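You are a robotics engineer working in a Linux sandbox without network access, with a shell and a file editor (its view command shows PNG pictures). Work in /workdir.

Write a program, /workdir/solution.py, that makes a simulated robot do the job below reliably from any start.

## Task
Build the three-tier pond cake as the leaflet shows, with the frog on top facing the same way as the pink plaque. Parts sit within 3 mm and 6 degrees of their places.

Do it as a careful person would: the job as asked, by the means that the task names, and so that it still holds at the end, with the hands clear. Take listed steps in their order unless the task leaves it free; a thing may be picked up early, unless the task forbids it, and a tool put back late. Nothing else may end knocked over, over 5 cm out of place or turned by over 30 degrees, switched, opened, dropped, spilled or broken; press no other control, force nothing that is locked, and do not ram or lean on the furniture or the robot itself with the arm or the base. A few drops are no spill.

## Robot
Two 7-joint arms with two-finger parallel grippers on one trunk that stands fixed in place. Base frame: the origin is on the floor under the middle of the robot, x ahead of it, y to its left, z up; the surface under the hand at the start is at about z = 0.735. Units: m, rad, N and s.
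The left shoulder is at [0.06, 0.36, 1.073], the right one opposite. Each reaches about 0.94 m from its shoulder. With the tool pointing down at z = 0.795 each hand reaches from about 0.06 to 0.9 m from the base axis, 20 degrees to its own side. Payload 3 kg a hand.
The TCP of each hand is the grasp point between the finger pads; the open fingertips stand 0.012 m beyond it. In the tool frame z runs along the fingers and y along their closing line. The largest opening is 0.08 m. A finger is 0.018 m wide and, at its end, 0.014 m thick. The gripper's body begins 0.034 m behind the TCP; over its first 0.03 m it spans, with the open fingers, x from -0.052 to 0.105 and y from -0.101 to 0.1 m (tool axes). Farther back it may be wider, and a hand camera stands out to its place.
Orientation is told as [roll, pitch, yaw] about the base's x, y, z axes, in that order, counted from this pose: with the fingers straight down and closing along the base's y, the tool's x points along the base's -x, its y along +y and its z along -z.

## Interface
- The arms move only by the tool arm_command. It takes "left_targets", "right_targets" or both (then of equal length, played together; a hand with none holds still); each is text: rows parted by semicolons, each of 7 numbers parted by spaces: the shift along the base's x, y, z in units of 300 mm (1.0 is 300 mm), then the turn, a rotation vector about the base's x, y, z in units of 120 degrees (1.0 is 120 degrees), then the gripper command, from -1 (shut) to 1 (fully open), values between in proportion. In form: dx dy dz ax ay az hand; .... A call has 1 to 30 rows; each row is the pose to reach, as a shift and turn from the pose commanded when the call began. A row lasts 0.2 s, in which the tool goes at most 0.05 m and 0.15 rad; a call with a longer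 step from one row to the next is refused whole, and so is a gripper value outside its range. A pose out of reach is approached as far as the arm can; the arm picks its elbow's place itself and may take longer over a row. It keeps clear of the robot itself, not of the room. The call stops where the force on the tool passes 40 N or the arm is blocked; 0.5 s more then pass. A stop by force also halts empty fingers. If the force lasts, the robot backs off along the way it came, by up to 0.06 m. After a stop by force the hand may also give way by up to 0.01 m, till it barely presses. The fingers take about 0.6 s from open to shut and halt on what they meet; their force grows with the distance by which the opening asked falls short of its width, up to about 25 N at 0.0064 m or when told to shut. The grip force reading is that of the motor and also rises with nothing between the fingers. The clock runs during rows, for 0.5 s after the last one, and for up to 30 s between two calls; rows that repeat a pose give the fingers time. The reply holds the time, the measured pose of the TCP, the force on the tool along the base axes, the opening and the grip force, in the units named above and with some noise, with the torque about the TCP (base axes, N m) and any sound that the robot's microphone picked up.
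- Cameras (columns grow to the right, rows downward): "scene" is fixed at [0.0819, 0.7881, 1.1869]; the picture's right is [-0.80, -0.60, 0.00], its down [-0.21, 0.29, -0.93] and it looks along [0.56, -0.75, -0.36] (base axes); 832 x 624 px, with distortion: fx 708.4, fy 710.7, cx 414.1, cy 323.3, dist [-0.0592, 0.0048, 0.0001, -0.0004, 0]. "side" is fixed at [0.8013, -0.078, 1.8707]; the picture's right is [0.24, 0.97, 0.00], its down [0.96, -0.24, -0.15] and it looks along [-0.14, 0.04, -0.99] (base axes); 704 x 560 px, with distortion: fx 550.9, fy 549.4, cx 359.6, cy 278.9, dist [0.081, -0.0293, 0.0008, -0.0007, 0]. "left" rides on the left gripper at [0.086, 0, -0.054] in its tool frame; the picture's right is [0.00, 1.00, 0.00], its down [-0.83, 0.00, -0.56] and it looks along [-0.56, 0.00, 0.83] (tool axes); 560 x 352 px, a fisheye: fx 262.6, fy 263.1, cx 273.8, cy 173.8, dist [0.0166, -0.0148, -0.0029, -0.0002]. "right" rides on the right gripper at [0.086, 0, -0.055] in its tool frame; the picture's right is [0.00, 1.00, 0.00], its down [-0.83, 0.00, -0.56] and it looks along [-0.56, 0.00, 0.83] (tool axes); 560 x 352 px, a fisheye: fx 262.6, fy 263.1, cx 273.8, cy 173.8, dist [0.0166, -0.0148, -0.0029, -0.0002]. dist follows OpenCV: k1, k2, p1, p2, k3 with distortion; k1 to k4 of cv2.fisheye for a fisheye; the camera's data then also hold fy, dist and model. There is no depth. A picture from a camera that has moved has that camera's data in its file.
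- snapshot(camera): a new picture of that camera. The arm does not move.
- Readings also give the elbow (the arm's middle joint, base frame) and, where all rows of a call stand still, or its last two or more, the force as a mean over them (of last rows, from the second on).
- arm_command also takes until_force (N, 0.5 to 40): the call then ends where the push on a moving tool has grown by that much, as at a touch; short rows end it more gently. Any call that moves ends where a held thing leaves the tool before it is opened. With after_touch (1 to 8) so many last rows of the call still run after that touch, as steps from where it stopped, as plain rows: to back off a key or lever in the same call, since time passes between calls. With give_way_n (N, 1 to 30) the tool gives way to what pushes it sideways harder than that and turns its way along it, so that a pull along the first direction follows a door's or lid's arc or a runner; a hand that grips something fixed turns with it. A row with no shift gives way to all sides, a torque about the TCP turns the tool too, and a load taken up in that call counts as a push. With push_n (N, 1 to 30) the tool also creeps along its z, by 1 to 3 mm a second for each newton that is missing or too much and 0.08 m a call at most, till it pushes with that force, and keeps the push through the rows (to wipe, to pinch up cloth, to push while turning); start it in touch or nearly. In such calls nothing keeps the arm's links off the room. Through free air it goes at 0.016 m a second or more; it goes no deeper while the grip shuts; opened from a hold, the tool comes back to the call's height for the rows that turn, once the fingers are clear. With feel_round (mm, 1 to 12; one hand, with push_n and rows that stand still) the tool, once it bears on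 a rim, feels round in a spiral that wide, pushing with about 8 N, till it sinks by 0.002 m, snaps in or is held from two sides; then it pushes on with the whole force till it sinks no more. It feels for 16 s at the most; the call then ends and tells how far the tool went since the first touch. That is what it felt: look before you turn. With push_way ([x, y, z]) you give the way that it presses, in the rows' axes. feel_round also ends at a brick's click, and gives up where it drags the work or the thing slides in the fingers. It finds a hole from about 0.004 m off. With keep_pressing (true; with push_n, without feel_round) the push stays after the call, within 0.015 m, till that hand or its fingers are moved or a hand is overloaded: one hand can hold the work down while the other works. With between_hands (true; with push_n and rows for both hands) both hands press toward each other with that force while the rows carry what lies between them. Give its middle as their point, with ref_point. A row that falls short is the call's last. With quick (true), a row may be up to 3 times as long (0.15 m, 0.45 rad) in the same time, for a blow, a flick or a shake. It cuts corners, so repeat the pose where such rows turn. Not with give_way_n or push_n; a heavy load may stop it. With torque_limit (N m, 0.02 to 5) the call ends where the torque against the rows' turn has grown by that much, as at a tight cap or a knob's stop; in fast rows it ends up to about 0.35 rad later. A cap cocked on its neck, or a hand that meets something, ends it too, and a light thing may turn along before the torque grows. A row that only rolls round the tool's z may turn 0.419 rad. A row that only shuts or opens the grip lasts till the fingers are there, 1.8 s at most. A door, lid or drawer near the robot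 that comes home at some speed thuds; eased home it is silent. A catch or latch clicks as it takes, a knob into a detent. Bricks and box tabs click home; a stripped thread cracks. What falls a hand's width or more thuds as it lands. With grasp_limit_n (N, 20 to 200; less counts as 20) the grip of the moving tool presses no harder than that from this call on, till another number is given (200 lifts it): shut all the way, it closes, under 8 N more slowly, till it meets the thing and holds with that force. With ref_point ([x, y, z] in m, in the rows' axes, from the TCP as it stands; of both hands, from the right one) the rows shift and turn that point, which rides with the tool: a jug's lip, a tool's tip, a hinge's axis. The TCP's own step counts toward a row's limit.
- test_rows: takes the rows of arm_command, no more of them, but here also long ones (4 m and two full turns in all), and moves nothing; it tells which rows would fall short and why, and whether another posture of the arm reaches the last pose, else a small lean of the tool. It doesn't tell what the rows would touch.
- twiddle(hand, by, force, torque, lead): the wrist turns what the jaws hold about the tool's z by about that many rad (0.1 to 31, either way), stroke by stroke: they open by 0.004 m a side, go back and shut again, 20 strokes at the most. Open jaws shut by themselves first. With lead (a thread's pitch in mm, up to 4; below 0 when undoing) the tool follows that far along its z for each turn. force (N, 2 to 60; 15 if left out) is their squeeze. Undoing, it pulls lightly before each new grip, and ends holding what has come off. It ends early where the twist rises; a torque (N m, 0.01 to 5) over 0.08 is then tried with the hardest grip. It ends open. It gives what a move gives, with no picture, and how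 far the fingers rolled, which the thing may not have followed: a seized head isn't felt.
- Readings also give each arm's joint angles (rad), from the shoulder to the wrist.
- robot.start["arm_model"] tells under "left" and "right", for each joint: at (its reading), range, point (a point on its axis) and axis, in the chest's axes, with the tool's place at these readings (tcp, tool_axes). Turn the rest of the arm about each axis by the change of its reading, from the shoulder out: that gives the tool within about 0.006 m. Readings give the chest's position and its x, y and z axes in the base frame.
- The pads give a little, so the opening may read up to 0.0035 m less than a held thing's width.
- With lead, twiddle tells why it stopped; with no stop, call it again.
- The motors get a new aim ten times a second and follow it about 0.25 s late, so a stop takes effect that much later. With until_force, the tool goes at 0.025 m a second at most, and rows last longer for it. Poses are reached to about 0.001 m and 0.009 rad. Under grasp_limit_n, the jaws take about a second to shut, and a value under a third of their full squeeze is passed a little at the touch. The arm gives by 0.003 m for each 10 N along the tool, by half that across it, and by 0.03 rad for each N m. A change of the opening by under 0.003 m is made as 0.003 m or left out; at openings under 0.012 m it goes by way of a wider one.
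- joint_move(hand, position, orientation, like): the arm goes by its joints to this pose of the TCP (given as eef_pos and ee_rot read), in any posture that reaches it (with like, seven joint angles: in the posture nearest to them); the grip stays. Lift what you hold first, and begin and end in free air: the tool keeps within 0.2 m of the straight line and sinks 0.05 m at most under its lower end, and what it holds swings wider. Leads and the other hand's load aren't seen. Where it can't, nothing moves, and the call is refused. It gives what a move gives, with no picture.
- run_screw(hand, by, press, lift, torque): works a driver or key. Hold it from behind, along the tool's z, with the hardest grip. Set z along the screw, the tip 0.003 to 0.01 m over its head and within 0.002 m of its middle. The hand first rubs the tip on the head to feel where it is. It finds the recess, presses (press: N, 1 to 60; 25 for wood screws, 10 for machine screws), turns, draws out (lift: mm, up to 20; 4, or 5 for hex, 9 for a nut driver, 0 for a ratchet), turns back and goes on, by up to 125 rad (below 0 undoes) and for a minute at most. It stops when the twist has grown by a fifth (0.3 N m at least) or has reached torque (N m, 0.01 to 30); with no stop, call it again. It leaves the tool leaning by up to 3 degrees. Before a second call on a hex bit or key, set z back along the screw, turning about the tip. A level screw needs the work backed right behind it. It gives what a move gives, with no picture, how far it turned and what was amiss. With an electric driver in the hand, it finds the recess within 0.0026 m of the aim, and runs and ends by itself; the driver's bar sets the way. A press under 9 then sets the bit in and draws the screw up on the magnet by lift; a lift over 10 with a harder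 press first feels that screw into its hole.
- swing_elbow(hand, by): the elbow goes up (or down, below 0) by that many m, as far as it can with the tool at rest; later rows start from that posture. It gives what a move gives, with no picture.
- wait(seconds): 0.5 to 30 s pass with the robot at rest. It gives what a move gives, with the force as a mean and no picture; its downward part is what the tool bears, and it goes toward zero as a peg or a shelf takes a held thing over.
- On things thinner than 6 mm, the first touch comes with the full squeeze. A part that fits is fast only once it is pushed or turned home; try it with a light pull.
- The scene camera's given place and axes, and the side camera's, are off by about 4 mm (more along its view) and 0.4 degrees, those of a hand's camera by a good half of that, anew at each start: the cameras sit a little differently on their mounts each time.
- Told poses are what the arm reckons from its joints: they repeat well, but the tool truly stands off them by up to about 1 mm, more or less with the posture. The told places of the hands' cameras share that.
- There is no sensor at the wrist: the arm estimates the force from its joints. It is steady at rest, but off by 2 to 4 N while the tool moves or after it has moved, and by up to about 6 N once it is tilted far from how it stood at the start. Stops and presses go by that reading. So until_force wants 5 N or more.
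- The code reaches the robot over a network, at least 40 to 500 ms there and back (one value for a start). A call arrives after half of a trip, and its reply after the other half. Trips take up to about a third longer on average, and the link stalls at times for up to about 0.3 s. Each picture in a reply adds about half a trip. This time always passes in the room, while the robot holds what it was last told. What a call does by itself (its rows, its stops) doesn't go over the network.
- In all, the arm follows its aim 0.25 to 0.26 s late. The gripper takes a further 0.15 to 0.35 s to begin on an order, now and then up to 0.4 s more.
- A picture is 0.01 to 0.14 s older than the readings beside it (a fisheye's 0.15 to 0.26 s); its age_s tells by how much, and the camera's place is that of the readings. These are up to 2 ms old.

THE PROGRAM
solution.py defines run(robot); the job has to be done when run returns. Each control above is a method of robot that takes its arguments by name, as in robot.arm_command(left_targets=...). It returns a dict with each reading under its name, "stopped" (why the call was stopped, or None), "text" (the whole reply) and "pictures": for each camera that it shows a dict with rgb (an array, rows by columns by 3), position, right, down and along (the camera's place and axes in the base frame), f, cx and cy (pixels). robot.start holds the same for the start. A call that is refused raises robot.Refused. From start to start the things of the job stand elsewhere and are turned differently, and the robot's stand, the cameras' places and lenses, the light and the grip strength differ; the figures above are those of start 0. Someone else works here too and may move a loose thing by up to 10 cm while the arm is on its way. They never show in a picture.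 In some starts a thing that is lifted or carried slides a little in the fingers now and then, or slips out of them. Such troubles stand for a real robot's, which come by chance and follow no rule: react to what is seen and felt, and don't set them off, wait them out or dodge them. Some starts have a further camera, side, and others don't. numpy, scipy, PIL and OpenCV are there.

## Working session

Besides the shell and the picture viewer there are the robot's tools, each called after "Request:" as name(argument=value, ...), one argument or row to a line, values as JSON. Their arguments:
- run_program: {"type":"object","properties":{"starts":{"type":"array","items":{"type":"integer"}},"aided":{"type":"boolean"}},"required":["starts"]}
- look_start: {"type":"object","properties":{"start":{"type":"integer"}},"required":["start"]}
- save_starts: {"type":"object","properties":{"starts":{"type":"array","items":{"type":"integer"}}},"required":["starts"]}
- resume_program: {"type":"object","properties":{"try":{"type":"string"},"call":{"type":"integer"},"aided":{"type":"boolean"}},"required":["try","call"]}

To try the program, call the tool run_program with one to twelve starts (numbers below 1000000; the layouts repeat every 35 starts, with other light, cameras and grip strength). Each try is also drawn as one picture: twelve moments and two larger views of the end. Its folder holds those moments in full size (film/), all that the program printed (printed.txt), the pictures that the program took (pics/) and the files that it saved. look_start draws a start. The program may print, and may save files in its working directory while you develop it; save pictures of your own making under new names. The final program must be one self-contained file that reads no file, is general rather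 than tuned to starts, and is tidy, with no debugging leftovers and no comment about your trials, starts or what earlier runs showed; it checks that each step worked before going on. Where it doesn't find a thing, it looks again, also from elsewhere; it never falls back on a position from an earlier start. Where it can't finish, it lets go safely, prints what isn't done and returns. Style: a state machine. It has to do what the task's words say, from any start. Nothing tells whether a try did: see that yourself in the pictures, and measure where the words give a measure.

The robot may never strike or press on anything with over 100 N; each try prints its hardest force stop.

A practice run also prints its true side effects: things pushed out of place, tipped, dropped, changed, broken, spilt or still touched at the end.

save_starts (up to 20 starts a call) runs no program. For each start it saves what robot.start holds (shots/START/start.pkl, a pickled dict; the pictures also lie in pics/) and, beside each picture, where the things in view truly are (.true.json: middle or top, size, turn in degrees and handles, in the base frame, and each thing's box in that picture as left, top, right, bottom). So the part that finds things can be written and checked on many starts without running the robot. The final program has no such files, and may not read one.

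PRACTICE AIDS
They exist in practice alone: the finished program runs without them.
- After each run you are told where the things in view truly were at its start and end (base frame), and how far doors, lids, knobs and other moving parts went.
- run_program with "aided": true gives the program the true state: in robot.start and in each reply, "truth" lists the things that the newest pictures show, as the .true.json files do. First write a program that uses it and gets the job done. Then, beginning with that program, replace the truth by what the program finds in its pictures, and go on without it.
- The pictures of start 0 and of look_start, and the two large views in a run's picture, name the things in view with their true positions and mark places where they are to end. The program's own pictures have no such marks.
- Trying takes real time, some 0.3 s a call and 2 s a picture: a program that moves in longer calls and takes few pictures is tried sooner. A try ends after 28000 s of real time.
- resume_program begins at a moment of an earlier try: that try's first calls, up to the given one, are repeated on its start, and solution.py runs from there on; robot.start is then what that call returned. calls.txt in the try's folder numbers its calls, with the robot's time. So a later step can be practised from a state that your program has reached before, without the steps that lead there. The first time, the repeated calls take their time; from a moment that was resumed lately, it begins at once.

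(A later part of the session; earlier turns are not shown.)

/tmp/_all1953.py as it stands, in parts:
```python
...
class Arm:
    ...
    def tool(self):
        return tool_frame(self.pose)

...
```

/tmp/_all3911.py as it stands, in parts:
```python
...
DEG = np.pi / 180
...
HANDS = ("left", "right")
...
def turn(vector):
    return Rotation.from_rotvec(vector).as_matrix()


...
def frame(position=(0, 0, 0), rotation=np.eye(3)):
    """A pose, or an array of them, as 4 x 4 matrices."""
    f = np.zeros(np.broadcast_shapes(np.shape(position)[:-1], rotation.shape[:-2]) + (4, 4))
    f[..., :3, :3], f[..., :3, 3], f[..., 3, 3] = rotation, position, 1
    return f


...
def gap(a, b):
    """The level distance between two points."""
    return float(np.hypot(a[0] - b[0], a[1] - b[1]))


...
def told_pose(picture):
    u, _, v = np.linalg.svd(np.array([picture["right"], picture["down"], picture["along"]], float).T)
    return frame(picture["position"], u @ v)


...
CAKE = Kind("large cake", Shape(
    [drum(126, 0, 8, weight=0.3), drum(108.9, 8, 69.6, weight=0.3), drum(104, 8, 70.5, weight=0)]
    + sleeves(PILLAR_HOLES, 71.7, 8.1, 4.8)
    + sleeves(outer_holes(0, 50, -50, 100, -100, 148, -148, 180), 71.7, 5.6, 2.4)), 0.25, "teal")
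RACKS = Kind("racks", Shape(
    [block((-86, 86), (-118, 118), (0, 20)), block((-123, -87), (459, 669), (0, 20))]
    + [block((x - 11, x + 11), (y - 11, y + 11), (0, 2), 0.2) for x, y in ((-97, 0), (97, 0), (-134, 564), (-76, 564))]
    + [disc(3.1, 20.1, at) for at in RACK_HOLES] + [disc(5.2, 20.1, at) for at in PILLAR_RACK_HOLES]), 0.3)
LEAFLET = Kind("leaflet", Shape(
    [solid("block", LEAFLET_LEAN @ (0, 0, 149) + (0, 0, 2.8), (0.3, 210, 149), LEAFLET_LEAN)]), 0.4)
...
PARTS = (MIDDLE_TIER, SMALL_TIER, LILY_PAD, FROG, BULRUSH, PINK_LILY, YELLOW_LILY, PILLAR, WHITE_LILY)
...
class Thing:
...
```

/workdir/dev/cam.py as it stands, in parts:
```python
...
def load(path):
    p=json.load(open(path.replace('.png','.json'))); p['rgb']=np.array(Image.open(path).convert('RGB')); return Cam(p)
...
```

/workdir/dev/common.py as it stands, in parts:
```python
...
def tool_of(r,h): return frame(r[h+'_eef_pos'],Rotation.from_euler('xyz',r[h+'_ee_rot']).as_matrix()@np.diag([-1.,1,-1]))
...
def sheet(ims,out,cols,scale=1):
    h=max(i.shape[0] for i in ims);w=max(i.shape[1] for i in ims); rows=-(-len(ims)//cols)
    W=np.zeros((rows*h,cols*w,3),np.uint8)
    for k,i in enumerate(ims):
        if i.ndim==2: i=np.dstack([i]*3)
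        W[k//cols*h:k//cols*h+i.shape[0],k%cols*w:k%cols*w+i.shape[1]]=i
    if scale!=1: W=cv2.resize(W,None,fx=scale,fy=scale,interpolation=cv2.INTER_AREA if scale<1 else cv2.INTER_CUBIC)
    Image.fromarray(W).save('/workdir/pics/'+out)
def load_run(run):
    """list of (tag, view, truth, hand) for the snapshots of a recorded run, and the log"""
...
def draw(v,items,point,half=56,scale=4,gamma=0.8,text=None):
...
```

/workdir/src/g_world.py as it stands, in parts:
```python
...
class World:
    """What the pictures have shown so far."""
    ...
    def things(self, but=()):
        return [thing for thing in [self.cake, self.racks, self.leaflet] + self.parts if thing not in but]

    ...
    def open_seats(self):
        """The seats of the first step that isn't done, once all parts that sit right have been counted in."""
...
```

View /workdir/runs/015_start0/film.png

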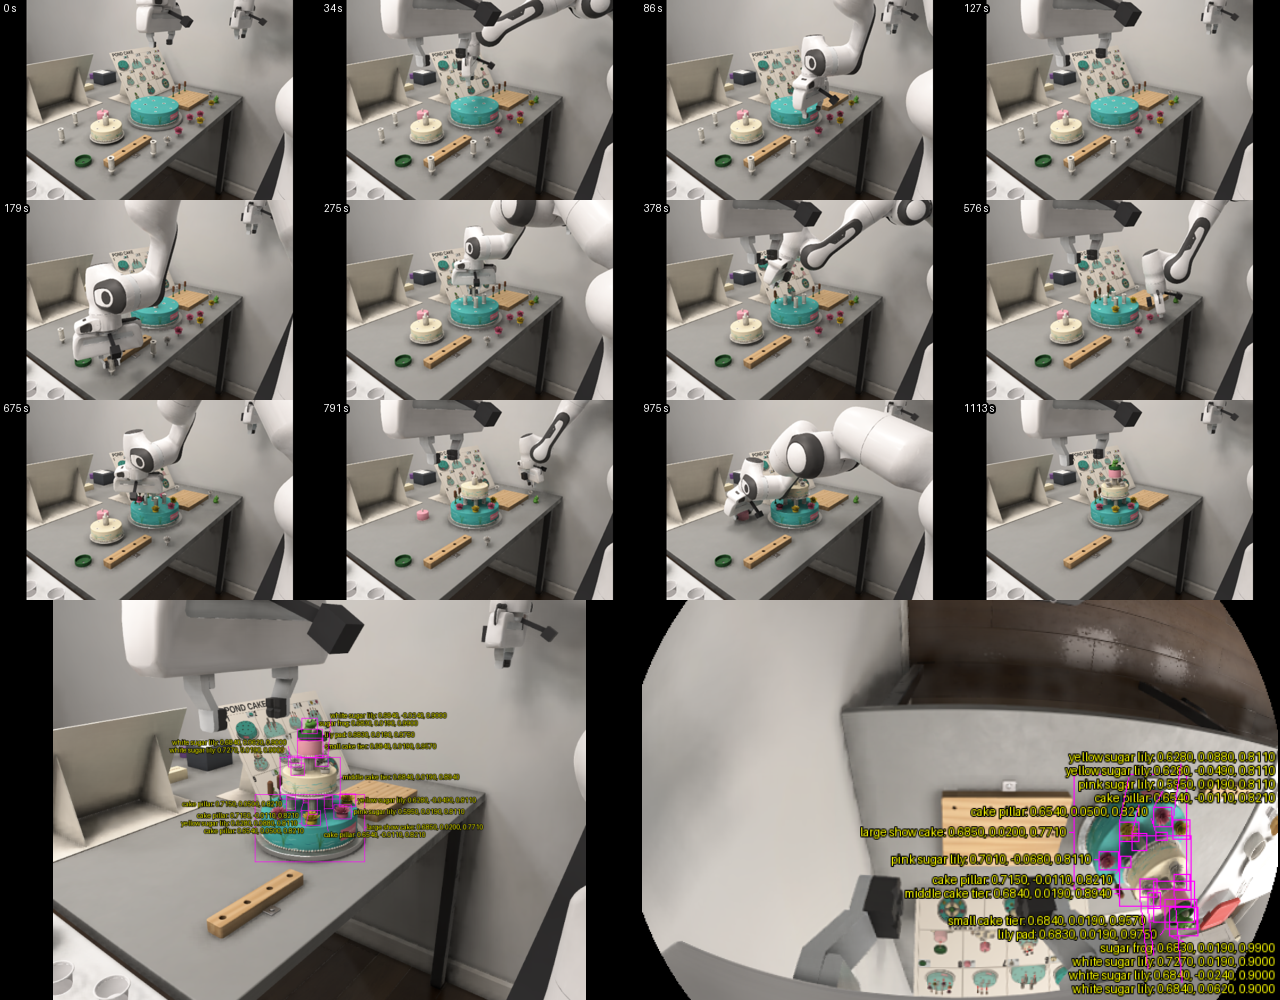

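```bash
cd /workdir; grep -v "identify\|\] grasp\|\] carry\|\] plan\|\] release\|\] insert\|\] align" runs/015_start0/printed.txt | cut -c1-170 | sed 's/foot \[[^]]*\]//' | head -150
```

```text
[0 t0 cpu0] orient 
    find_fixture large cake [685.0, 18.1, 735.0] ax [0.0, 0.0, 1.0] yaw -180 q 0.66
    find_fixture racks [684.7, -265.6, 735.0] ax [0.0, 0.0, 1.0] yaw 0 q 0.58
    find_fixture leaflet [874.4, -239.8, 735.0] ax [0.0, 0.0, 1.0] yaw -1 q 1.22
[6 t5 cpu2] calibrate 
    calibrate [684.2, 19.3, 735.0] ax [0.0, 0.0, 1.0] yaw 180 q [1.07, 1.21, 1.06, 1.03, 1.15, 0.71]
[26 t39 cpu5] survey 
[73 t122 cpu21] approach pillar left cost 1.5 [907.2, 291.4, 735.0] ax [0.0, 0.0, 1.0] yaw -0 tilt -24/-24 -> [30.0, -30.0]
    confirm pillar q 1.22 shown 1.00 d [2.1, 0.2, 0.0]  lean 0.0 spin 0
    confirm pillar q 1.00 shown 1.00 d [0.8, -0.2, -0.0]  lean 0.0 spin -0
    opening 19.2
    find_in_hand q 0.91 shown 0.73 d [-1.1, 0.8, -0.1]  lean 0.4 spin 0
    refit_cake large cake True d [-0.8, 0.9, 0.0]  lean 0.0 spin -0 q 1.35 shown 0.65
    find_in_hand q 0.96 shown 0.74 d [-0.0, 0.0, -0.0]  lean 0.2 spin -0
    refit_cake large cake True d [-0.0, -0.2, 0.0]  lean 0.0 spin -0 q 1.35 shown 0.62
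    left 0.0 pecks 0
[96 t163 cpu22] verify 
    refit_cake large cake True d [-0.1, 0.2, 0.0]  lean 0.0 spin -0 q 1.33 shown 0.56
    confirm pillar q 1.09 shown 1.00 d [-0.1, -0.1, 0.0]  lean 0.0 spin 0
[97 t163 cpu23] approach pillar left cost 0.3 [539.8, 417.5, 735.0] ax [0.0, 0.0, 1.0] yaw 0 tilt -12/-12 -> [30.0, 30.0]
    confirm pillar q 1.02 shown 1.00 d [-0.8, 1.3, 0.0]  lean 0.0 spin 0
    confirm pillar q 0.79 shown 1.00 d [-1.0, 0.3, -0.0]  lean 0.0 spin -0
    opening 19.6
    find_in_hand q 0.82 shown 0.81 d [-0.0, 0.2, -0.1]  lean 0.3 spin 0
    refit_cake large cake True d [0.3, -0.6, 0.0]  lean 0.0 spin 0 q 1.34 shown 0.71
    find_in_hand q 0.88 shown 0.81 d [0.1, -0.1, -0.1]  lean 0.1 spin -0
    refit_cake large cake True d [0.2, 0.0, 0.0]  lean 0.0 spin 0 q 1.25 shown 0.68
    left 20.4 pecks 1
    find_in_hand q 0.90 shown 0.80 d [1.8, -1.0, -3.6]  lean 0.5 spin 0
    refit_cake large cake True d [0.0, 0.1, 0.0]  lean 0.0 spin -0 q 1.27 shown 0.68
    find_in_hand q 0.92 shown 0.80 d [0.0, 0.0, 0.0]  lean 0.2 spin -0
    refit_cake large cake True d [-0.1, -0.2, 0.0]  lean 0.0 spin 0 q 1.21 shown 0.68
    left -1.5 pecks 1
[134 t212 cpu24] verify 
    refit_cake large cake True d [-0.3, 0.1, 0.0]  lean 0.0 spin -0 q 1.33 shown 0.65
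    confirm pillar q 1.02 shown 0.97 d [-1.0, 0.4, 0.0]  lean 0.0 spin 0
[135 t212 cpu24] approach pillar left cost 0.3 [496.6, 266.8, 735.0] ax [0.0, 0.0, 1.0] yaw -0 tilt -12/-12 -> [-30.0, -30.0]
    confirm pillar q 0.86 shown 1.00 d [-1.1, 3.6, -0.0]  lean 0.0 spin -0
    confirm pillar q 0.84 shown 1.00 d [-1.0, 0.5, -0.0]  lean 0.0 spin -0
    opening 18.9
    find_in_hand q 1.07 shown 0.80 d [2.6, 0.2, -2.1]  lean 0.1 spin 0
    refit_cake large cake True d [0.9, 0.3, 0.0]  lean 0.0 spin 0 q 1.47 shown 0.56
    find_in_hand q 1.02 shown 0.80 d [-0.1, -0.1, 0.0]  lean 0.2 spin 0
    refit_cake large cake True d [-0.3, 0.3, 0.0]  lean 0.0 spin -0 q 1.32 shown 0.53
    left -0.8 pecks 0
[159 t246 cpu25] verify 
    refit_cake large cake True d [0.0, -0.3, 0.0]  lean 0.0 spin 0 q 1.45 shown 0.57
    confirm pillar q 0.98 shown 0.97 d [-0.9, 0.3, 0.0]  lean 0.0 spin -0
[160 t246 cpu26] approach pillar left cost 0.2 [825.1, 406.9, 735.0] ax [0.0, 0.0, 1.0] yaw 0 tilt -0/-0 -> [-30.0, 30.0]
    confirm pillar q 0.94 shown 1.00 d [-0.5, 0.3, -0.0]  lean 0.0 spin -0
    confirm pillar q 0.81 shown 1.00 d [-1.8, 0.1, -0.0]  lean 0.0 spin -0
    opening 19.6
    find_in_hand q 0.70 shown 0.87 d [2.8, -2.8, -2.0]  lean 0.4 spin 0
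    refit_cake large cake True d [0.2, -0.0, 0.0]  lean 0.0 spin -0 q 1.35 shown 0.48
    find_in_hand q 0.77 shown 0.87 d [0.0, 0.0, 0.0]  lean 0.0 spin -0
    refit_cake large cake True d [0.3, 0.0, 0.0]  lean 0.0 spin -0 q 1.32 shown 0.42
    left -1.2 pecks 0
[189 t283 cpu26] verify 
    refit_cake large cake True d [-0.4, -0.1, 0.0]  lean 0.0 spin 0 q 1.38 shown 0.44
    confirm pillar q 0.88 shown 0.95 d [-0.9, 0.7, -0.0]  lean 0.0 spin -0
[190 t283 cpu27] approach bulrush right cost 0.9 [748.5, -363.4, 741.0] ax [0.0, 0.0, 1.0] yaw 0 tilt -24/-24 -> [-75.0, -47.0]
    confirm bulrush q 1.00 shown 0.99 d [-0.9, 1.1, -0.0]  lean 0.0 spin -0
    confirm bulrush q 1.07 shown 0.98 d [-0.2, 0.3, -0.0]  lean 0.0 spin -0
    opening 12.6
    find_in_hand q 0.78 shown 0.67 d [-0.9, 0.3, 0.0]  lean 0.2 spin -0
    refit_cake large cake True d [1.2, -1.6, 0.0]  lean 0.0 spin 0 q 1.15 shown 0.56
    find_in_hand q 0.73 shown 0.67 d [-0.0, 0.0, 0.0]  lean 0.1 spin 0
    refit_cake large cake True d [0.2, 0.1, 0.0]  lean 0.0 spin 0 q 1.10 shown 0.54
    find_in_hand q 0.75 shown 0.67 d [-0.0, -0.0, 0.0]  lean 0.0 spin -0
    refit_cake large cake True d [-0.1, 0.1, 0.0]  lean 0.0 spin 0 q 1.11 shown 0.53
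    find_in_hand q 0.72 shown 0.67 d [0.0, -0.0, 0.0]  lean 0.1 spin 0
    refit_cake large cake True d [-0.1, -0.2, 0.0]  lean 0.0 spin 0 q 1.07 shown 0.54
    left 18.9 pecks 1
    find_in_hand q 0.70 shown 0.67 d [0.0, 0.0, 0.0]  lean 0.1 spin 0
    refit_cake large cake True d [0.2, 0.1, 0.0]  lean 0.0 spin -0 q 1.09 shown 0.54
    find_in_hand q 0.65 shown 0.67 d [0.0, -0.0, 0.0]  lean 0.1 spin -0
    refit_cake large cake True d [-0.1, -0.1, 0.0]  lean 0.0 spin -0 q 1.06 shown 0.54
    find_in_hand q 0.67 shown 0.67 d [0.0, -0.0, 0.0]  lean 0.0 spin 0
    refit_cake large cake True d [0.2, 0.1, 0.0]  lean 0.0 spin 0 q 1.08 shown 0.55
    find_in_hand q 0.69 shown 0.67 d [-0.0, 0.0, 0.0]  lean 0.0 spin 0
    refit_cake large cake True d [-0.2, -0.1, 0.0]  lean 0.0 spin 0 q 1.11 shown 0.53
    left 19.7 pecks 2
    left 20.3 pecks 3
    left 20.8 pecks 4
    left 19.8 pecks 5
    left -0.8 pecks 5
[266 t378 cpu30] verify 
    refit_cake large cake True d [-0.1, -0.2, 0.0]  lean 0.0 spin 0 q 1.20 shown 0.47
    confirm bulrush q 0.93 shown 0.99 d [-0.1, -0.2, 0.0]  lean 0.0 spin 0
[267 t378 cpu30] approach bulrush right cost 0.7 [749.1, -235.4, 741.0] ax [0.0, 0.0, 1.0] yaw -0 tilt 12/12 -> [-88.0, 0.0]
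    confirm bulrush q 1.02 shown 0.97 d [-0.8, 2.1, -0.0]  lean 0.0 spin 0
    confirm bulrush q 0.71 shown 0.96 d [0.2, 0.0, 0.0]  lean 0.0 spin 0
    opening 12.6
    find_in_hand q 0.68 shown 0.72 d [0.6, -0.2, 0.0]  lean 0.3 spin -0
    refit_cake large cake True d [-1.1, 0.6, 0.0]  lean 0.0 spin -0 q 1.24 shown 0.26
    find_in_hand q 0.61 shown 0.71 d [0.1, 0.0, 0.0]  lean 0.1 spin 0
    refit_cake large cake True d [0.1, 0.3, 0.0]  lean 0.0 spin -0 q 1.09 shown 0.26
    find_in_hand q 0.63 shown 0.72 d [-0.1, 0.1, 0.0]  lean 0.2 spin 0
    refit_cake large cake True d [0.4, 0.1, 0.0]  lean 0.0 spin -0 q 1.08 shown 0.25
    find_in_hand q 0.66 shown 0.72 d [-0.0, -0.2, -0.0]  lean 0.2 spin 0
    refit_cake large cake True d [-0.2, 0.1, 0.0]  lean 0.0 spin -0 q 1.08 shown 0.25
    left 0.1 pecks 0
[306 t428 cpu32] verify 
    refit_cake large cake True d [0.2, -0.1, 0.0]  lean 0.0 spin 0 q 1.19 shown 0.25
    confirm bulrush q 0.96 shown 0.97 d [0.3, 0.9, 0.0]  lean 0.0 spin 0
[307 t428 cpu32] approach bulrush right cost 0.4 [748.7, -299.8, 741.0] ax [0.0, 0.0, 1.0] yaw 0 tilt -0/-0 -> [-75.0, 47.0]
    confirm bulrush q 1.05 shown 0.97 d [0.2, 2.0, 0.0]  lean 0.0 spin 0
    confirm bulrush q 0.89 shown 0.97 d [-0.1, -0.1, 0.0]  lean 0.0 spin 0
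    opening 12.6
    find_in_hand q 0.91 shown 0.68 d [-0.4, -0.3, 0.0]  lean 0.3 spin -0
    refit_cake large cake True d [0.3, -0.8, 0.0]  lean 0.0 spin 0 q 1.23 shown 0.31
    find_in_hand q 0.85 shown 0.69 d [-0.1, 0.1, 0.0]  lean 0.0 spin 0
    refit_cake large cake True d [0.1, 0.1, 0.0]  lean 0.0 spin 0 q 1.23 shown 0.28
    left -0.2 pecks 0
[332 t462 cpu33] verify 
    refit_cake large cake True d [-0.4, -0.1, 0.0]  lean 0.0 spin -0 q 1.12 shown 0.31
    confirm bulrush q 1.12 shown 0.97 d [0.9, -0.8, 0.0]  lean 0.0 spin 0
[333 t462 cpu34] approach yellow lily right cost 0.5 [478.5, -33.9, 735.0] ax [0.0, 0.0, 1.0] yaw 145 tilt -0/-0 -> [57.0, 67.0]
    confirm yellow lily q 0.63 shown 1.00 d [0.3, -0.8, -0.0]  lean 0.0 spin 0
    confirm yellow lily q 0.67 shown 0.95 d [0.1, 0.5, 0.0]  lean 0.0 spin -1
    opening 26.2
    find_in_hand q 0.60 shown 0.71 d [0.7, -0.1, 0.0]  lean 0.2 spin -0
    refit_cake large cake True d [-0.8, 0.7, 0.0]  lean 0.0 spin 0 q 0.61 shown 0.60
    find_in_hand q 0.56 shown 0.71 d [0.1, -0.0, 0.0]  lean 0.1 spin 1
    refit_cake large cake True d [0.0, 0.3, 0.0]  lean 0.0 spin 0 q 0.55 shown 0.55
    left 5.1 pecks 0
[359 t499 cpu36] verify 
    refit_cake large cake True d [-0.2, -0.0, 0.0]  lean 0.0 spin 0 q 0.67 shown 0.52
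    confirm yellow lily q 0.57 shown 1.00 d [-0.5, 0.1, 0.0]  lean 0.0 spin 1
[360 t499 cpu37] approach yellow lily right cost 0.3 [528.4, -259.9, 735.0] ax [0.0, 0.0, 1.0] yaw 151 tilt -12/-12 -> [57.0, -67.0]
    confirm yellow lily q 0.54 shown 1.00 d [-0.2, -0.1, -0.0]  lean 0.0 spin 0
    confirm yellow lily q 0.70 shown 0.95 d [0.4, 0.4, 0.0]  lean 0.0 spin -0
    opening 26.9
    find_in_hand q 0.71 shown 0.76 d [0.5, 0.3, 0.0]  lean 0.3 spin 0
    refit_cake large cake True d [-0.7, -0.5, 0.0]  lean 0.0 spin -1 q 1.26 shown 0.32
    find_in_hand q 0.69 shown 0.76 d [-0.0, 0.0, 0.0]  lean 0.2 spin -0
    refit_cake large cake True d [-0.1, 0.5, 0.0]  lean 0.0 spin 0 q 1.19 shown 0.26
    find_in_hand q 0.69 shown 0.76 d [0.0, 0.0, 0.0]  lean 0.1 spin 0
    refit_cake large cake True d [0.0, -0.4, 0.0]  lean 0.0 spin -0 q 1.16 shown 0.26
    find_in_hand q 0.67 shown 0.76 d [0.0, -0.0, 0.0]  lean 0.1 spin -0
    refit_cake large cake True d [0.0, -0.2, 0.0]  lean 0.0 spin -0 q 1.16 shown 0.26
    left 17.4 pecks 1
    find_in_hand q 0.70 shown 0.76 d [0.0, -0.0, 0.0]  lean 0.1 spin 0
    refit_cake large cake True d [0.1, 0.2, 0.0]  lean 0.0 spin 0 q 1.19 shown 0.26
    find_in_hand q 0.69 shown 0.76 d [-0.0, 0.0, 0.0]  lean 0.1 spin -0
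    refit_cake large cake True d [-0.0, -0.1, 0.0]  lean 0.0 spin -0 q 1.27 shown 0.26
    find_in_hand q 0.68 shown 0.76 d [0.0, 0.0, 0.0]  lean 0.1 spin -0
    refit_cake large cake True d [0.1, -0.2, 0.0]  lean 0.0 spin -0 q 1.11 shown 0.27
    left 18.0 pecks 2
    left 4.9 pecks 2
```

```bash
cd /workdir; grep -v "identify\|\] grasp\|\] carry\|\] plan\|\] release\|\] insert\|\] align" runs/015_start0/printed.txt | cut -c1-170 | sed 's/foot \[[^]]*\]//' | tail -n +151 | grep -v "d \[-\?0.[0-3], -\?0.[0-3], -\?0.[0-1]\]" | head -120
```

```text
[411 t561 cpu40] verify 
    refit_cake large cake True d [-0.4, -0.0, 0.0]  lean 0.0 spin 0 q 1.24 shown 0.27
    confirm yellow lily q 0.49 shown 1.00 d [0.1, 1.3, -0.0]  lean 0.0 spin -0
[412 t561 cpu41] approach pink lily right cost 0.4 [510.9, -97.2, 735.0] ax [0.0, 0.0, 1.0] yaw 63 tilt -12/-12 -> [-15.0, 87.0]
    confirm pink lily q 0.52 shown 1.00 d [-0.5, -0.1, 0.0]  lean 0.0 spin 0
    opening 26.2
    find_in_hand q 0.56 shown 0.73 d [-0.5, -0.7, 0.1]  lean 0.2 spin 1
    refit_cake large cake True d [1.5, -0.7, 0.0]  lean 0.0 spin 0 q 1.28 shown 0.28
    left -0.1 pecks 0
[437 t598 cpu43] verify 
    confirm pink lily q 0.47 shown 1.00 d [0.5, -1.3, 0.0]  lean 0.0 spin 0
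[438 t598 cpu43] approach pink lily right cost 0.0 [505.1, 100.1, 735.0] ax [0.0, 0.0, 1.0] yaw 16 tilt -0/-0 -> [88.0, 0.0]
    confirm pink lily q 0.59 shown 1.00 d [0.1, -0.4, -0.0]  lean 0.0 spin 0
    confirm pink lily q 0.69 shown 0.96 d [1.3, 1.0, 0.0]  lean 0.0 spin 0
    opening 26.2
    find_in_hand q 0.58 shown 0.74 d [-0.1, -0.5, 0.0]  lean 0.3 spin -1
    refit_cake large cake True d [-1.0, 0.9, 0.0]  lean 0.0 spin 0 q 0.63 shown 0.51
    left 18.8 pecks 1
    left 0.2 pecks 1
[472 t643 cpu45] verify 
    confirm pink lily q 0.56 shown 1.00 d [-0.2, 0.4, 0.0]  lean 0.0 spin 0
[473 t643 cpu46] approach pink lily left cost 0.8 [531.2, -37.0, 735.0] ax [0.0, 0.0, 1.0] yaw 104 tilt 12/12 -> [-15.0, -87.0]
    confirm pink lily q 0.64 shown 1.00 d [0.7, 1.4, 0.0]  lean 0.0 spin 0
    confirm pink lily q 0.55 shown 0.95 d [1.0, 1.3, 0.0]  lean 0.0 spin -1
    opening 26.2
    find_in_hand q 0.48 shown 0.70 d [-0.5, 1.0, 0.1]  lean 0.9 spin 0
    refit_cake large cake True d [0.7, 0.8, 0.0]  lean 0.0 spin -0 q 0.68 shown 0.47
    left 0.6 pecks 0
[513 t699 cpu49] verify 
    confirm pink lily q 0.51 shown 0.99 d [1.2, -1.0, 0.0]  lean 0.0 spin -0
[514 t699 cpu49] approach middle tier left cost 0.0 [726.5, 272.0, 735.0] ax [0.0, 0.0, 1.0] yaw 0 tilt -0/-0 -> [0.0, 0.0]
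    confirm middle tier q 0.94 shown 1.00 d [-1.9, 1.9, -0.0]  lean 0.0 spin 0
    confirm middle tier q 0.66 shown 0.92 d [-0.5, 0.3, -0.0]  lean 0.0 spin -1
    opening 21.7
    find_in_hand q 0.67 shown 0.83 d [0.2, 0.2, -0.4]  lean 0.6 spin 0
    find_in_hand q 0.73 shown 0.83 d [0.1, 0.0, -0.2]  lean 0.1 spin 0
    left -0.1 pecks 0
[541 t734 cpu50] verify 
    refit_cake large cake True d [-0.5, -0.2, 0.0]  lean 0.0 spin 0 q 1.07 shown 0.15
    confirm middle tier q 0.93 shown 1.00 d [-0.6, 0.5, -0.0]  lean 0.0 spin 0
[542 t734 cpu51] approach white lily right cost 1.7 [673.6, -135.4, 735.0] ax [0.0, 0.0, 1.0] yaw 123 tilt -36/-36 -> [0.0, 42.0]
    confirm white lily q 0.58 shown 1.00 d [1.1, -0.5, 0.0]  lean 0.0 spin -0
    opening 20.6
    find_in_hand q 0.65 shown 0.67 d [-0.5, 1.5, 0.1]  lean 0.6 spin 1
    refit_cake middle tier True d [1.4, -1.0, 0.0]  lean 0.0 spin 0 q 0.98 shown 0.85
    left -1.2 pecks 0
[581 t786 cpu53] verify 
    confirm white lily q 0.41 shown 1.00 d [0.3, -0.8, -0.0]  lean 0.0 spin -1
[582 t786 cpu54] approach white lily right cost 0.5 [603.8, -416.4, 735.0] ax [0.0, 0.0, 1.0] yaw 45 tilt -12/-12 -> [42.0, 0.0]
    confirm white lily q 0.51 shown 0.98 d [-0.1, 0.7, 0.0]  lean 0.0 spin -0
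    opening 21.3
    find_in_hand q 0.53 shown 0.73 d [-0.5, 0.6, 0.0]  lean 0.1 spin 0
    refit_cake middle tier True d [-0.3, -0.9, 0.0]  lean 0.0 spin 0 q 0.65 shown 0.91
    left -1.1 pecks 0
[619 t835 cpu56] verify 
    refit_cake middle tier True d [-0.6, 0.3, 0.0]  lean 0.0 spin -0 q 0.65 shown 0.83
    confirm white lily q 0.41 shown 1.00 d [-0.8, 0.5, -0.0]  lean 0.0 spin -2
[620 t835 cpu56] approach white lily right cost 0.4 [501.0, 183.2, 735.0] ax [0.0, 0.0, 1.0] yaw 141 tilt -0/-0 -> [-0.0, -42.0]
    confirm white lily q 0.31 shown 1.00 d [-1.1, -0.8, -0.0]  lean 0.0 spin 0
    confirm white lily q 0.67 shown 0.98 d [0.5, 0.9, -0.0]  lean 0.0 spin 0
    opening 20.6
    find_in_hand q 0.59 shown 0.69 d [0.7, 0.3, -0.1]  lean 0.3 spin 0
    refit_cake middle tier True d [-1.1, 0.5, 0.0]  lean 0.0 spin 0 q 0.63 shown 0.77
    left 18.5 pecks 1
    left 19.0 pecks 2
    left -1.8 pecks 2
[673 t902 cpu59] verify 
    confirm white lily q 0.24 shown 0.98 d [-0.4, 0.8, -0.0]  lean 0.0 spin -2
[674 t902 cpu59] approach white lily right cost 0.2 [820.4, -388.0, 735.0] ax [0.0, 0.0, 1.0] yaw 120 tilt -0/-0 -> [-42.0, 0.0]
    confirm white lily q 0.38 shown 1.00 d [2.4, -0.3, -0.0]  lean 0.0 spin -1
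    confirm white lily q 0.57 shown 0.97 d [-0.2, 0.5, -0.0]  lean 0.0 spin 1
    opening 20.6
    find_in_hand q 0.64 shown 0.68 d [0.3, -0.5, -0.0]  lean 0.3 spin -0
    refit_cake middle tier True d [0.0, 0.6, 0.0]  lean 0.0 spin 0 q 0.63 shown 0.66
    left -1.4 pecks 0
[700 t937 cpu61] verify 
    confirm white lily q 0.32 shown 0.94 d [0.2, -0.4, -0.0]  lean 0.0 spin -0
[701 t937 cpu61] approach small tier left cost 1.4 [872.3, 167.3, 735.0] ax [0.0, 0.0, 1.0] yaw -0 tilt 22/22 -> [0.0, 0.0]
    confirm small tier q 0.45 shown 1.00 d [0.0, 1.5, 0.0]  lean 0.0 spin -0
    confirm small tier q 0.14 shown 0.96 d [-0.8, 0.6, 0.0]  lean 0.0 spin 0
    opening 66.5
Setback: the small tier is not between the fingers
[711 t954 cpu62] recover 
[713 t957 cpu62] survey 
[713 t957 cpu62] approach small tier left cost 1.3 [872.3, 168.8, 735.0] ax [0.0, 0.0, 1.0] yaw -0 tilt 22/22 -> [0.0, 0.0]
    confirm small tier q 0.12 shown 0.96 d [-0.9, 0.3, 0.0]  lean 0.0 spin 0
    opening 66.5
Setback: the small tier is not between the fingers
[721 t966 cpu62] recover 
[723 t969 cpu62] survey 
[723 t969 cpu62] approach small tier left cost 1.4 [872.2, 168.9, 735.0] ax [0.0, 0.0, 1.0] yaw -0 tilt 22/22 -> [0.0, 0.0]
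    confirm small tier q 0.18 shown 0.97 d [-1.0, -0.1, -0.0]  lean 0.0 spin -0
    opening 66.5
Setback: the small tier is not between the fingers
[731 t978 cpu63] recover 
[733 t982 cpu63] survey 
[733 t982 cpu63] approach small tier left cost 1.4 [872.0, 168.8, 735.0] ax [0.0, 0.0, 1.0] yaw -0 tilt -24/-24 -> [0.0, 0.0]
    confirm small tier q 0.72 shown 1.00 d [3.0, 0.3, -0.0]  lean 0.0 spin -0
    confirm small tier q 0.55 shown 0.95 d [1.8, 0.1, -0.0]  lean 0.0 spin -0
    opening 54.2
Setback: it found no way there; nothing moved
[749 t1004 cpu63] recover 
[749 t1004 cpu63] unload 
[750 t1007 cpu63] put_down 
[753 t1013 cpu63] approach small tier left cost 0.1 [753.8, 268.2, 735.0] ax [0.0, 0.0, 1.0] yaw 0 tilt -0/-0 -> [0.0, 0.0]
    confirm small tier q 0.55 shown 1.00 d [-0.9, -0.3, -0.0]  lean 0.0 spin -0
    confirm small tier q 0.37 shown 0.97 d [-2.8, 2.8, -0.0]  lean 0.0 spin -0
    opening 53.9
    find_in_hand q 0.53 shown 0.80 d [3.2, -4.6, -2.3]  lean 0.8 spin 1
    refit_cake middle tier True d [0.0, 1.2, 0.0]  lean 0.0 spin 0 q 0.87 shown 0.65
    left -0.8 pecks 0
[779 t1046 cpu64] verify 
    refit_cake middle tier True d [-0.5, 0.1, 0.0]  lean 0.0 spin 0 q 0.98 shown 0.42
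[780 t1046 cpu65] approach lily pad left cost 0.4 [657.5, 433.9, 735.0] ax [0.0, 0.0, 1.0] yaw -0 tilt -12/-12 -> [0.0, 0.0]
    confirm lily pad q 0.99 shown 1.00 d [1.9, 1.1, -0.0]  lean 0.0 spin -0
    opening 51.4
    find_in_hand q 0.71 shown 0.83 d [-0.7, 0.1, -0.0]  lean 0.2 spin -0
    refit_cake small tier True d [-0.6, -1.6, 0.0]  lean 0.0 spin 0 q 0.46 shown 0.67
    refit_cake small tier True d [-0.4, -0.0, 0.0]  lean 0.0 spin -0 q 0.28 shown 0.64
    left 0.1 pecks 0
```

```bash
cd /workdir/dev; export OPENBLAS_NUM_THREADS=1; cat >> common.py <<'E'
KINDS={k.name:k for k in PARTS+(CAKE,RACKS,LEAFLET)}
def run_views(run):
    V,L=load_run(run)
    for v in V:
        st=v.state=L[v.call][2].get('state')
        if st:
            v.pose=v.told@st['mount']
            v.tool=v.told@np.linalg.inv(told_pose(L[0][2]['pictures'][v.hand]))@tool_of(L[0][2],v.hand)
            if st['things']:
                T=[Thing(KINDS[n],p.copy()) for n,p in st['things']]; v.things=T
                v.part=T[st['part']] if st['part'] not in (None,False) else None
                if v.part and st['grip'] is not None: v.part.pose=v.tool@st['grip']
    return {v.call:v for v in V},L
def world_of(v):
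    W=World(*v.things[:3]); W.parts=v.things[3:]; W.open_seats(); return W
def calls(L,a,b):
    for i in range(a,b):
        n,kw,r,tag=L[i]
        if n=='snapshot': print(i,'snap',kw['camera'],tag); continue
        if 'refused' in r: print(i,n,kw,r); continue
        h=kw.get('hand') or ('left' if 'left_targets' in kw else 'right')
        rows=kw.get(h+'_targets','').split(';')
        print(i,n[:5],tag and tag[0],h[0],len(rows),{k:v for k,v in kw.items() if k in('until_force',)},f"t{r['t']:.1f}",np.round(np.array(r[h+'_eef_pos'])*1000,1),np.round(r[h+'_ee_rot'],3),'F',np.round(r[h+'_ft_force'],1),f"o{r[h+'_opening']*1000:.1f}",r.get('stopped') or '')
E
cat > t_c.py <<'E'
from common import *
L=pickle.load(open(f'/workdir/runs/{sys.argv[1]}/log.pkl','rb'))
a=[int(x) for x in sys.argv[2:]]
for x,y in zip(a[::2],a[1::2]): calls(L,x,y); print()
E
python t_c.py 015_start0 346 360 404 412 741 754; python - <<'E'
import pickle
L=pickle.load(open('/workdir/runs/015_start0/log.pkl','rb'))
for i in range(350,360):
    if L[i][1].get('until_force'): print(L[i][2]['text'])
E
```

```text
346 joint carry r 1 {} t482.9 [628.8 -49.5 907.4] [ 0.003 -0.002  0.52 ] F [-0.9  0.1  0.4] o26.2 
347 arm_c carry r 3 {} t484.2 [627.7 -49.2 860.9] [-0.007  0.005  0.529] F [-1.3  0.4 -0.9] o26.2 
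348 snap right ('align', 'yellow lily')
349 arm_c align r 2 {} t485.9 [627.6 -49.3 857.5] [ 0.004 -0.002  0.527] F [-2.   0.   0.2] o26.2 
350 arm_c align r 2 {} t487.0 [627.  -48.1 842.7] [ 0.004 -0.002  0.529] F [-1.2  1.3  1.7] o26.2 
351 arm_c align r 2 {} t488.1 [627.1 -48.  842.7] [0.002 0.007 0.529] F [-0.9  0.9  1.4] o26.2 
352 arm_c align r 2 {} t489.2 [626.7 -49.7 842.6] [0.012 0.    0.518] F [-1.5  0.3  1. ] o26.2 
353 snap right ('align', 'yellow lily')
354 arm_c insert r 2 {} t491.0 [627.7 -49.  841.5] [ 0.004 -0.002  0.529] F [-1.1 -1.7  0.7] o26.2 
355 arm_c insert r 2 {} t492.1 [627.8 -48.9 841.6] [0.002 0.007 0.529] F [-0.5 -1.3  0.6] o26.2 
356 arm_c insert r 2 {} t493.1 [627.2 -48.3 841.2] [0.009 0.001 0.522] F [-0.8 -1.9  0.3] o26.2 
357 arm_c insert r 10 {'until_force': 6} t495.5 [628.  -48.6 828.6] [ 0.009 -0.002  0.522] F [ 0.1 -0.1  1.6] o26.2 stopped in row 8 (right hand): the force on the tool changed by as much as was asked; the commanded pose now lies on the row's line, as far along as the tool got
358 arm_c release r 3 {} t497.0 [628.  -48.5 828.7] [ 0.009 -0.002  0.522] F [-0.6 -0.4  1.8] o39.2 
359 arm_c release r 5 {} t498.6 [627.2 -49.4 873.6] [ 0.009 -0.002  0.522] F [-0.9  0.9 -1.3] o39.2 

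404 arm_c insert r 10 {'until_force': 6} t550.6 [627.1  85.6 837.1] [0.    0.189 1.586] F [0.  1.9 0.6] o26.9 stopped in row 5 (right hand): the force on the tool changed by as much as was asked; the commanded pose now lies on the row's line, as far along as the tool got
405 arm_c insert r 2 {} t551.7 [626.7  84.4 840.8] [0.007 0.194 1.588] F [-0.3 -0.7 -0.3] o26.9 
406 arm_c insert r 2 {} t552.8 [626.8  87.2 841.1] [0.002 0.201 1.578] F [-0.7 -0.5 -1. ] o26.9 
407 arm_c insert r 2 {} t553.9 [625.6  87.4 841.3] [0.007 0.194 1.588] F [-0.4 -0.4 -1. ] o26.9 
408 arm_c insert r 2 {} t555.0 [627.   87.  840.9] [0.012 0.197 1.583] F [-2.3 -0.1 -0.6] o26.9 
409 arm_c insert r 10 {'until_force': 6} t557.4 [626.9  86.9 827.7] [0.005 0.195 1.581] F [ 2.4  0.1 -0.5] o26.9 stopped in row 9 (right hand): the force on the tool changed by as much as was asked; the commanded pose now lies on the row's line, as far along as the tool got
410 arm_c release r 3 {} t558.9 [625.6  86.9 827.7] [0.005 0.195 1.581] F [-0.1 -0.7 -0.5] o38.8 
411 arm_c release r 5 {} t560.6 [625.5  87.3 873.1] [0.005 0.195 1.581] F [-1.   0.2  0.2] o38.8 

741 arm_c grasp l 2 {} t994.9 [874.8 167.8 759.4] [ 2.000e-03  4.190e-01 -2.887e+00] F [-0.5  1.6  3.5] o66.5 
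742 arm_c grasp l 2 {} t996.0 [875.3 168.6 760.5] [ 2.000e-03  4.190e-01 -2.878e+00] F [-0.9  1.5  3.1] o66.5 
743 snap left ('grasp', 'small tier')
744 arm_c grasp l 2 {} t997.4 [877.4 169.  760.2] [ 2.000e-03  4.190e-01 -2.887e+00] F [-1.1  1.5  3.6] o66.5 
745 arm_c grasp l 2 {} t998.5 [877.6 169.  760.5] [ 2.000e-03  4.190e-01 -2.887e+00] F [-1.1  1.5  3.6] o66.5 
746 arm_c grasp l 2 {} t999.6 [876.6 169.3 759.7] [ 2.000e-03  4.190e-01 -2.887e+00] F [-0.8  1.7  3.5] o66.5 
747 arm_c grasp l 3 {} t1001.5 [876.7 169.2 759.9] [ 2.000e-03  4.190e-01 -2.883e+00] F [-0.9  1.8  3.2] o54.2 
748 arm_c carry l 8 {} t1003.8 [ 876.4  169.3 1009.6] [ 2.000e-03  4.190e-01 -2.883e+00] F [-0.4  0.3  2.5] o54.2 
749 joint_move {'hand': 'left', 'position': [0.6830980486390882, 0.01920803957472139, 1.0098959859734118], 'orientation': [3.4858374485469135e-05, 0.41897941525877824, 1.0541397066298863], 'like': [0.3997825451478713, 0.5946035996014348, 0.0, 1.391926258130581, 0.4415260528242987, 1.2392572614925204, 1.290306893979099]} {'refused': 'it found no way there; nothing moved'}
750 joint carry l 1 {} t1007.4 [752.7 269.4 779.9] [ 0.002  0.419 -1.05 ] F [ 0.3 -1.2  1.8] o54.2 
751 arm_c put_down l 7 {'until_force': 6} t1009.5 [753.8 268.1 760.1] [ 0.004  0.419 -1.042] F [-0.8 -0.1  2.7] o54.2 
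752 arm_c release l 3 {} t1011.0 [753.7 268.2 759.9] [ 0.002  0.419 -1.042] F [-0.9 -0.2  3. ] o67.2 
753 arm_c release l 5 {} t1012.6 [753.5 268.4 805.3] [ 0.004  0.419 -1.042] F [-0.5 -0.9  1.4] o67.2 

t: 495.5
left_eef_pos: [0.3802, 0.4998, 1.12]
left_ee_rot: [0.0, -0.002, -0.002]
left_ft_force: [0.4, 0.4, 1.6]
left_torque: [-0.14, 0.08, 0.01]
left_opening: 0.0315
left_finger_force: 0.0
left_joint angles: [-0.415, -0.661, 0.003, 2.562, 0.002, 1.241, -0.415]
left_elbow: [-0.0579, 0.3078, 1.3731]
right_eef_pos: [0.628, -0.0486, 0.8286]
right_ee_rot: [0.009, -0.002, 0.522]
right_ft_force: [0.1, -0.1, 1.6]
right_torque: [0.23, 0.07, 0.21]
right_opening: 0.0262
right_finger_force: 19.0
right_joint angles: [0.499, 0.627, 0.002, 1.829, 0.01, 0.684, -0.03]
right_elbow: [0.281, -0.2391, 1.2799]
right joints allow a turn about the tool's z of: [2.618, -4.189]
chest position: [0.0, 0.0, 1.073]
chest axes: [[1.0, 0.0, 0.0], [0.0, 1.0, 0.0], [0.0, 0.0, 1.0]]
stopped in row 8 (right hand): the force on the tool changed by as much as was asked; the commanded pose now lies on the row's line, as far along as the tool got
```

```bash
cd /workdir/dev; export OPENBLAS_NUM_THREADS=1; cat > t_e.py <<'E'
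from common import *
L=pickle.load(open(f'/workdir/runs/{sys.argv[1]}/log.pkl','rb'))
cmd={h:None for h in HANDS}; out=[]; pe={h:None for h in HANDS}
for i,(n,kw,r,tag) in enumerate(L):
    if 'refused' in r or n in('start','snapshot','wait'): continue
    if n=='joint_move':
        h=kw['hand']; cmd[h]=frame(kw['position'],Rotation.from_euler('xyz',kw['orientation']).as_matrix()@np.diag([-1.,1,-1])); d=np.ones(3);pe[h]=None
    else:
        h='left' if 'left_targets' in kw else 'right'
        if cmd[h] is None: continue
        row=np.array(kw[h+'_targets'].split(';')[-1].split(),float); d=row[:3]*0.3
        cmd[h]=frame(cmd[h][:3,3]+d,turn(row[3:6]*120*DEG)@cmd[h][:3,:3])
        if r['stopped']: cmd[h]=None; continue
    t=tool_of(r,h); e=np.r_[(t-cmd[h])[:3,3]*1000,Rotation.from_matrix(t[:3,:3]@cmd[h][:3,:3].T).as_rotvec()*1000]
    if int(sys.argv[2])<=i<int(sys.argv[3]): print(i,n[:5],tag[0],np.round(d*1000,1),'e',np.round(e,1),np.round(r[h+'_joint angles'],3))
    if n!='joint_move' and pe[h] is not None: out.append(np.r_[np.linalg.norm(d)*1000,e,pe[h]])
    pe[h]=e
out=np.array(out)
for lo,hi in((0,0.01),(0.01,1),(1,3),(3,30),(30,1000)):
    s=out[(out[:,0]>=lo)&(out[:,0]<hi)]
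    if len(s)>2: print(lo,hi,len(s),'rms',np.round(np.sqrt((s[:,1:7]**2).mean(0)),2),'corr with previous',np.round([np.corrcoef(s[:,1+k],s[:,7+k])[0,1] for k in range(6)],2))
E
python t_e.py 015_start0 335 358
```

```text
335 arm_c approach [0. 0. 0.] e [ 0.3 -0.2  0.3  2.7  1.3 -2.1] [ 0.623  0.269  0.037  2.295 -0.014  0.578  0.23 ]
336 arm_c approach [ -0.3   0.2 -60.3] e [ 0.  -0.4 -0.3 -3.6  0.5  4.9] [ 0.632  0.414  0.028  2.283 -0.04   0.449  0.244]
338 arm_c grasp [ 1.3 -0.7  0.7] e [ 0.1 -0.2  0.5 -2.8  1.8  2.5] [ 0.621  0.412  0.035  2.279 -0.026  0.452  0.237]
339 arm_c grasp [ -0.8  -0.  -45.9] e [ 0.3 -0.  -0.3 -2.7  6.2  0.5] [ 0.625  0.531  0.03   2.253 -0.035  0.361  0.244]
340 arm_c grasp [-0.2 -0.2  0.8] e [ 0.7  0.1  0.3  3.9  1.6 -2.6] [ 0.627  0.525  0.03   2.26  -0.035  0.349  0.244]
341 arm_c grasp [-0.4 -0.1 -0.6] e [ 0.  -0.3 -0.2 -2.4 -1.4 -4.6] [ 0.639  0.527  0.019  2.257 -0.044  0.36   0.257]
342 arm_c grasp [0.6 0.4 0.5] e [ 0.3 -0.2  0.5 -2.4  0.8  2.3] [ 0.623  0.527  0.031  2.253 -0.037  0.363  0.237]
344 arm_c grasp [0. 0. 0.] e [ 0.2 -0.2  0.3 -2.4  0.8  2.3] [ 0.623  0.527  0.031  2.253 -0.037  0.363  0.237]
345 arm_c carry [  0.   0. 140.] e [-0.1 -0.4  0.1 -2.8  1.7  2.3] [ 0.602  0.195  0.058  2.286 -0.014  0.661  0.222]
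346 joint carry [1000. 1000. 1000.] e [ 0.4 -0.2 -0.1  4.7 -1.9 -5.8] [ 0.475  0.489  0.026  1.826 -0.012  0.827 -0.014]
347 arm_c carry [ -0.5   0.2 -46.9] e [-0.2 -0.1  0.3 -2.9 -2.9 -2.7] [ 0.482  0.567  0.023  1.829 -0.028  0.75  -0.009]
349 arm_c align [-0.1  0.2 -3. ] e [-0.1 -0.4 -0.1 -1.3 -4.  -1.8] [ 0.473  0.572  0.028  1.836 -0.017  0.733 -0.017]
350 arm_c align [ -0.7   0.7 -15. ] e [-0.   0.1  0.1  0.4 -6.2  1.3] [ 0.475  0.599  0.03   1.834 -0.019  0.707 -0.014]
351 arm_c align [-0.1 -0.5 -0.2] e [ 0.2  0.7  0.3 -4.3 -1.6  4.5] [ 0.476  0.602  0.028  1.826 -0.021  0.721 -0.012]
352 arm_c align [-0.2 -0.6 -0.2] e [-0.  -0.3  0.4  3.3  1.9 -3.4] [ 0.468  0.597  0.033  1.838 -0.01   0.707 -0.016]
354 arm_c insert [ 1.2  0.5 -1. ] e [-0.2 -0.1  0.3  3.4 -3.2  1.5] [ 0.475  0.602  0.03   1.833 -0.019  0.705 -0.016]
355 arm_c insert [-0.4  0.3 -0. ] e [ 0.3 -0.3  0.4 -2.6 -0.8  4.6] [ 0.475  0.606  0.028  1.826 -0.021  0.719 -0.014]
356 arm_c insert [-0.5  0.2 -0.1] e [ 0.2  0.1  0.1  0.4 -0.1  0.7] [ 0.471  0.604  0.031  1.829 -0.014  0.712 -0.014]
0 0.01 46 rms [0.31 0.3  0.24 2.46 2.15 2.39] corr with previous [0.77 0.77 0.15 0.68 0.67 0.63]
0.01 1 146 rms [0.35 0.33 0.34 2.76 2.49 2.79] corr with previous [0.1  0.21 0.14 0.31 0.11 0.16]
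1 3 85 rms [0.3  0.32 0.29 2.74 2.48 2.82] corr with previous [0.05 0.14 0.04 0.33 0.23 0.17]
3 30 74 rms [0.34 0.37 0.53 2.53 2.67 2.54] corr with previous [0.23 0.53 0.14 0.23 0.22 0.12]
30 1000 88 rms [0.3  0.36 0.44 2.5  2.47 2.71] corr with previous [ 0.2   0.19 -0.02  0.36  0.38  0.51]
```

```bash
cd /workdir/dev; export OPENBLAS_NUM_THREADS=1; cat > t_s.py <<'E'
from common import *
V,L=run_views(sys.argv[1])
if len(sys.argv)==2:
    print(' '.join(f"{c}:{v.tag[0][:3]}{'' if not v.tag[1] else '-'+v.tag[1][0]+v.tag[1].split()[-1][0]}" for c,v in V.items())); sys.exit()
ims=[]
half=int(os.environ.get('H',50)); sc=int(os.environ.get('S',4))
for a in sys.argv[2:]:
    v=V[int(a)]; p=v.part
    items=[(p.kind.shape,p.pose)]
    if v.tag[0] in('align','verify'): items+=[(t.kind.shape,t.pose,(0,0,255)) for t in v.things if t is not p and gap(t.middle,p.middle)<0.12]
    ims.append(draw(v,items,p.middle,half,sc,text=f'{a} {v.tag}'))
sheet(ims,'tmp.png',int(os.environ.get('C',3)))
E
python t_s.py 015_start0
```

```text
3:ori 6:ori 10:cal 13:cal 16:cal 20:cal 23:cal 26:cal 29:sur 32:sur 35:sur 38:sur 41:sur 45:sur 48:sur 51:sur 54:sur 57:sur 62:sur 66:sur 70:sur 73:sur 77:app-pp 83:gra-pp 88:ali-pp 91:ali-pp 97:ver-pp 101:app-pp 107:gra-pp 112:ali-pp 117:ali-pp 123:ali-pp 128:ali-pp 135:ver-pp 139:app-pp 143:gra-pp 148:ali-pp 153:ali-pp 160:ver-pp 164:app-pp 170:gra-pp 178:ali-pp 183:ali-pp 190:ver-pp 194:app-bb 197:gra-bb 202:ali-bb 205:ali-bb 210:ali-bb 215:ali-bb 225:ali-bb 230:ali-bb 235:ali-bb 240:ali-bb 267:ver-bb 271:app-bb 277:gra-bb 282:ali-bb 287:ali-bb 291:ali-bb 296:ali-bb 307:ver-bb 311:app-bb 316:gra-bb 321:ali-bb 326:ali-bb 333:ver-bb 337:app-yl 343:gra-yl 348:ali-yl 353:ali-yl 360:ver-yl 363:app-yl 367:gra-yl 372:ali-yl 375:ali-yl 380:ali-yl 383:ali-yl 390:ali-yl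 395:ali-yl 400:ali-yl 412:ver-yl 416:app-pl 421:gra-pl 426:ali-pl 431:ali-pl 438:ver-pl 442:app-pl 448:gra-pl 455:ali-pl 460:ali-pl 466:ali-pl 473:ver-pl 478:app-pl 484:gra-pl 492:ali-pl 497:ali-pl 502:ali-pl 507:ali-pl 514:ver-pl 519:app-mt 525:gra-mt 530:ali-mt 535:ali-mt 542:ver-mt 547:app-wl 553:gra-wl 558:ali-wl 563:ali-wl 566:ali-wl 571:ali-wl 582:ver-wl 585:app-wl 589:gra-wl 594:ali-wl 599:ali-wl 604:ali-wl 609:ali-wl 620:ver-wl 623:app-wl 629:gra-wl 634:ali-wl 639:ali-wl 645:ali-wl 648:ali-wl 653:ali-wl 658:ali-wl 674:ver-wl 678:app-wl 684:gra-wl 689:ali-wl 694:ali-wl 701:ver-wl 705:app-st 711:gra-st 716:app-st 721:gra-st 726:app-st 731:gra-st 737:app-st 743:gra-st 756:app-st 761:gra-st 769:ali-st 773:ali-st 780:ver-st 785:app-lp 788:gra-lp 793:ali-lp 797:ali-lp 803:ver-lp 807:app-ff 810:gra-ff 815:ali-ff 818:ali-ff 823:ver-ff
```

```bash
cd /workdir/dev; export OPENBLAS_NUM_THREADS=1; H=75 S=3 python t_s.py 015_start0 711 743 761 769 773 780
```

```text
(no output)
```

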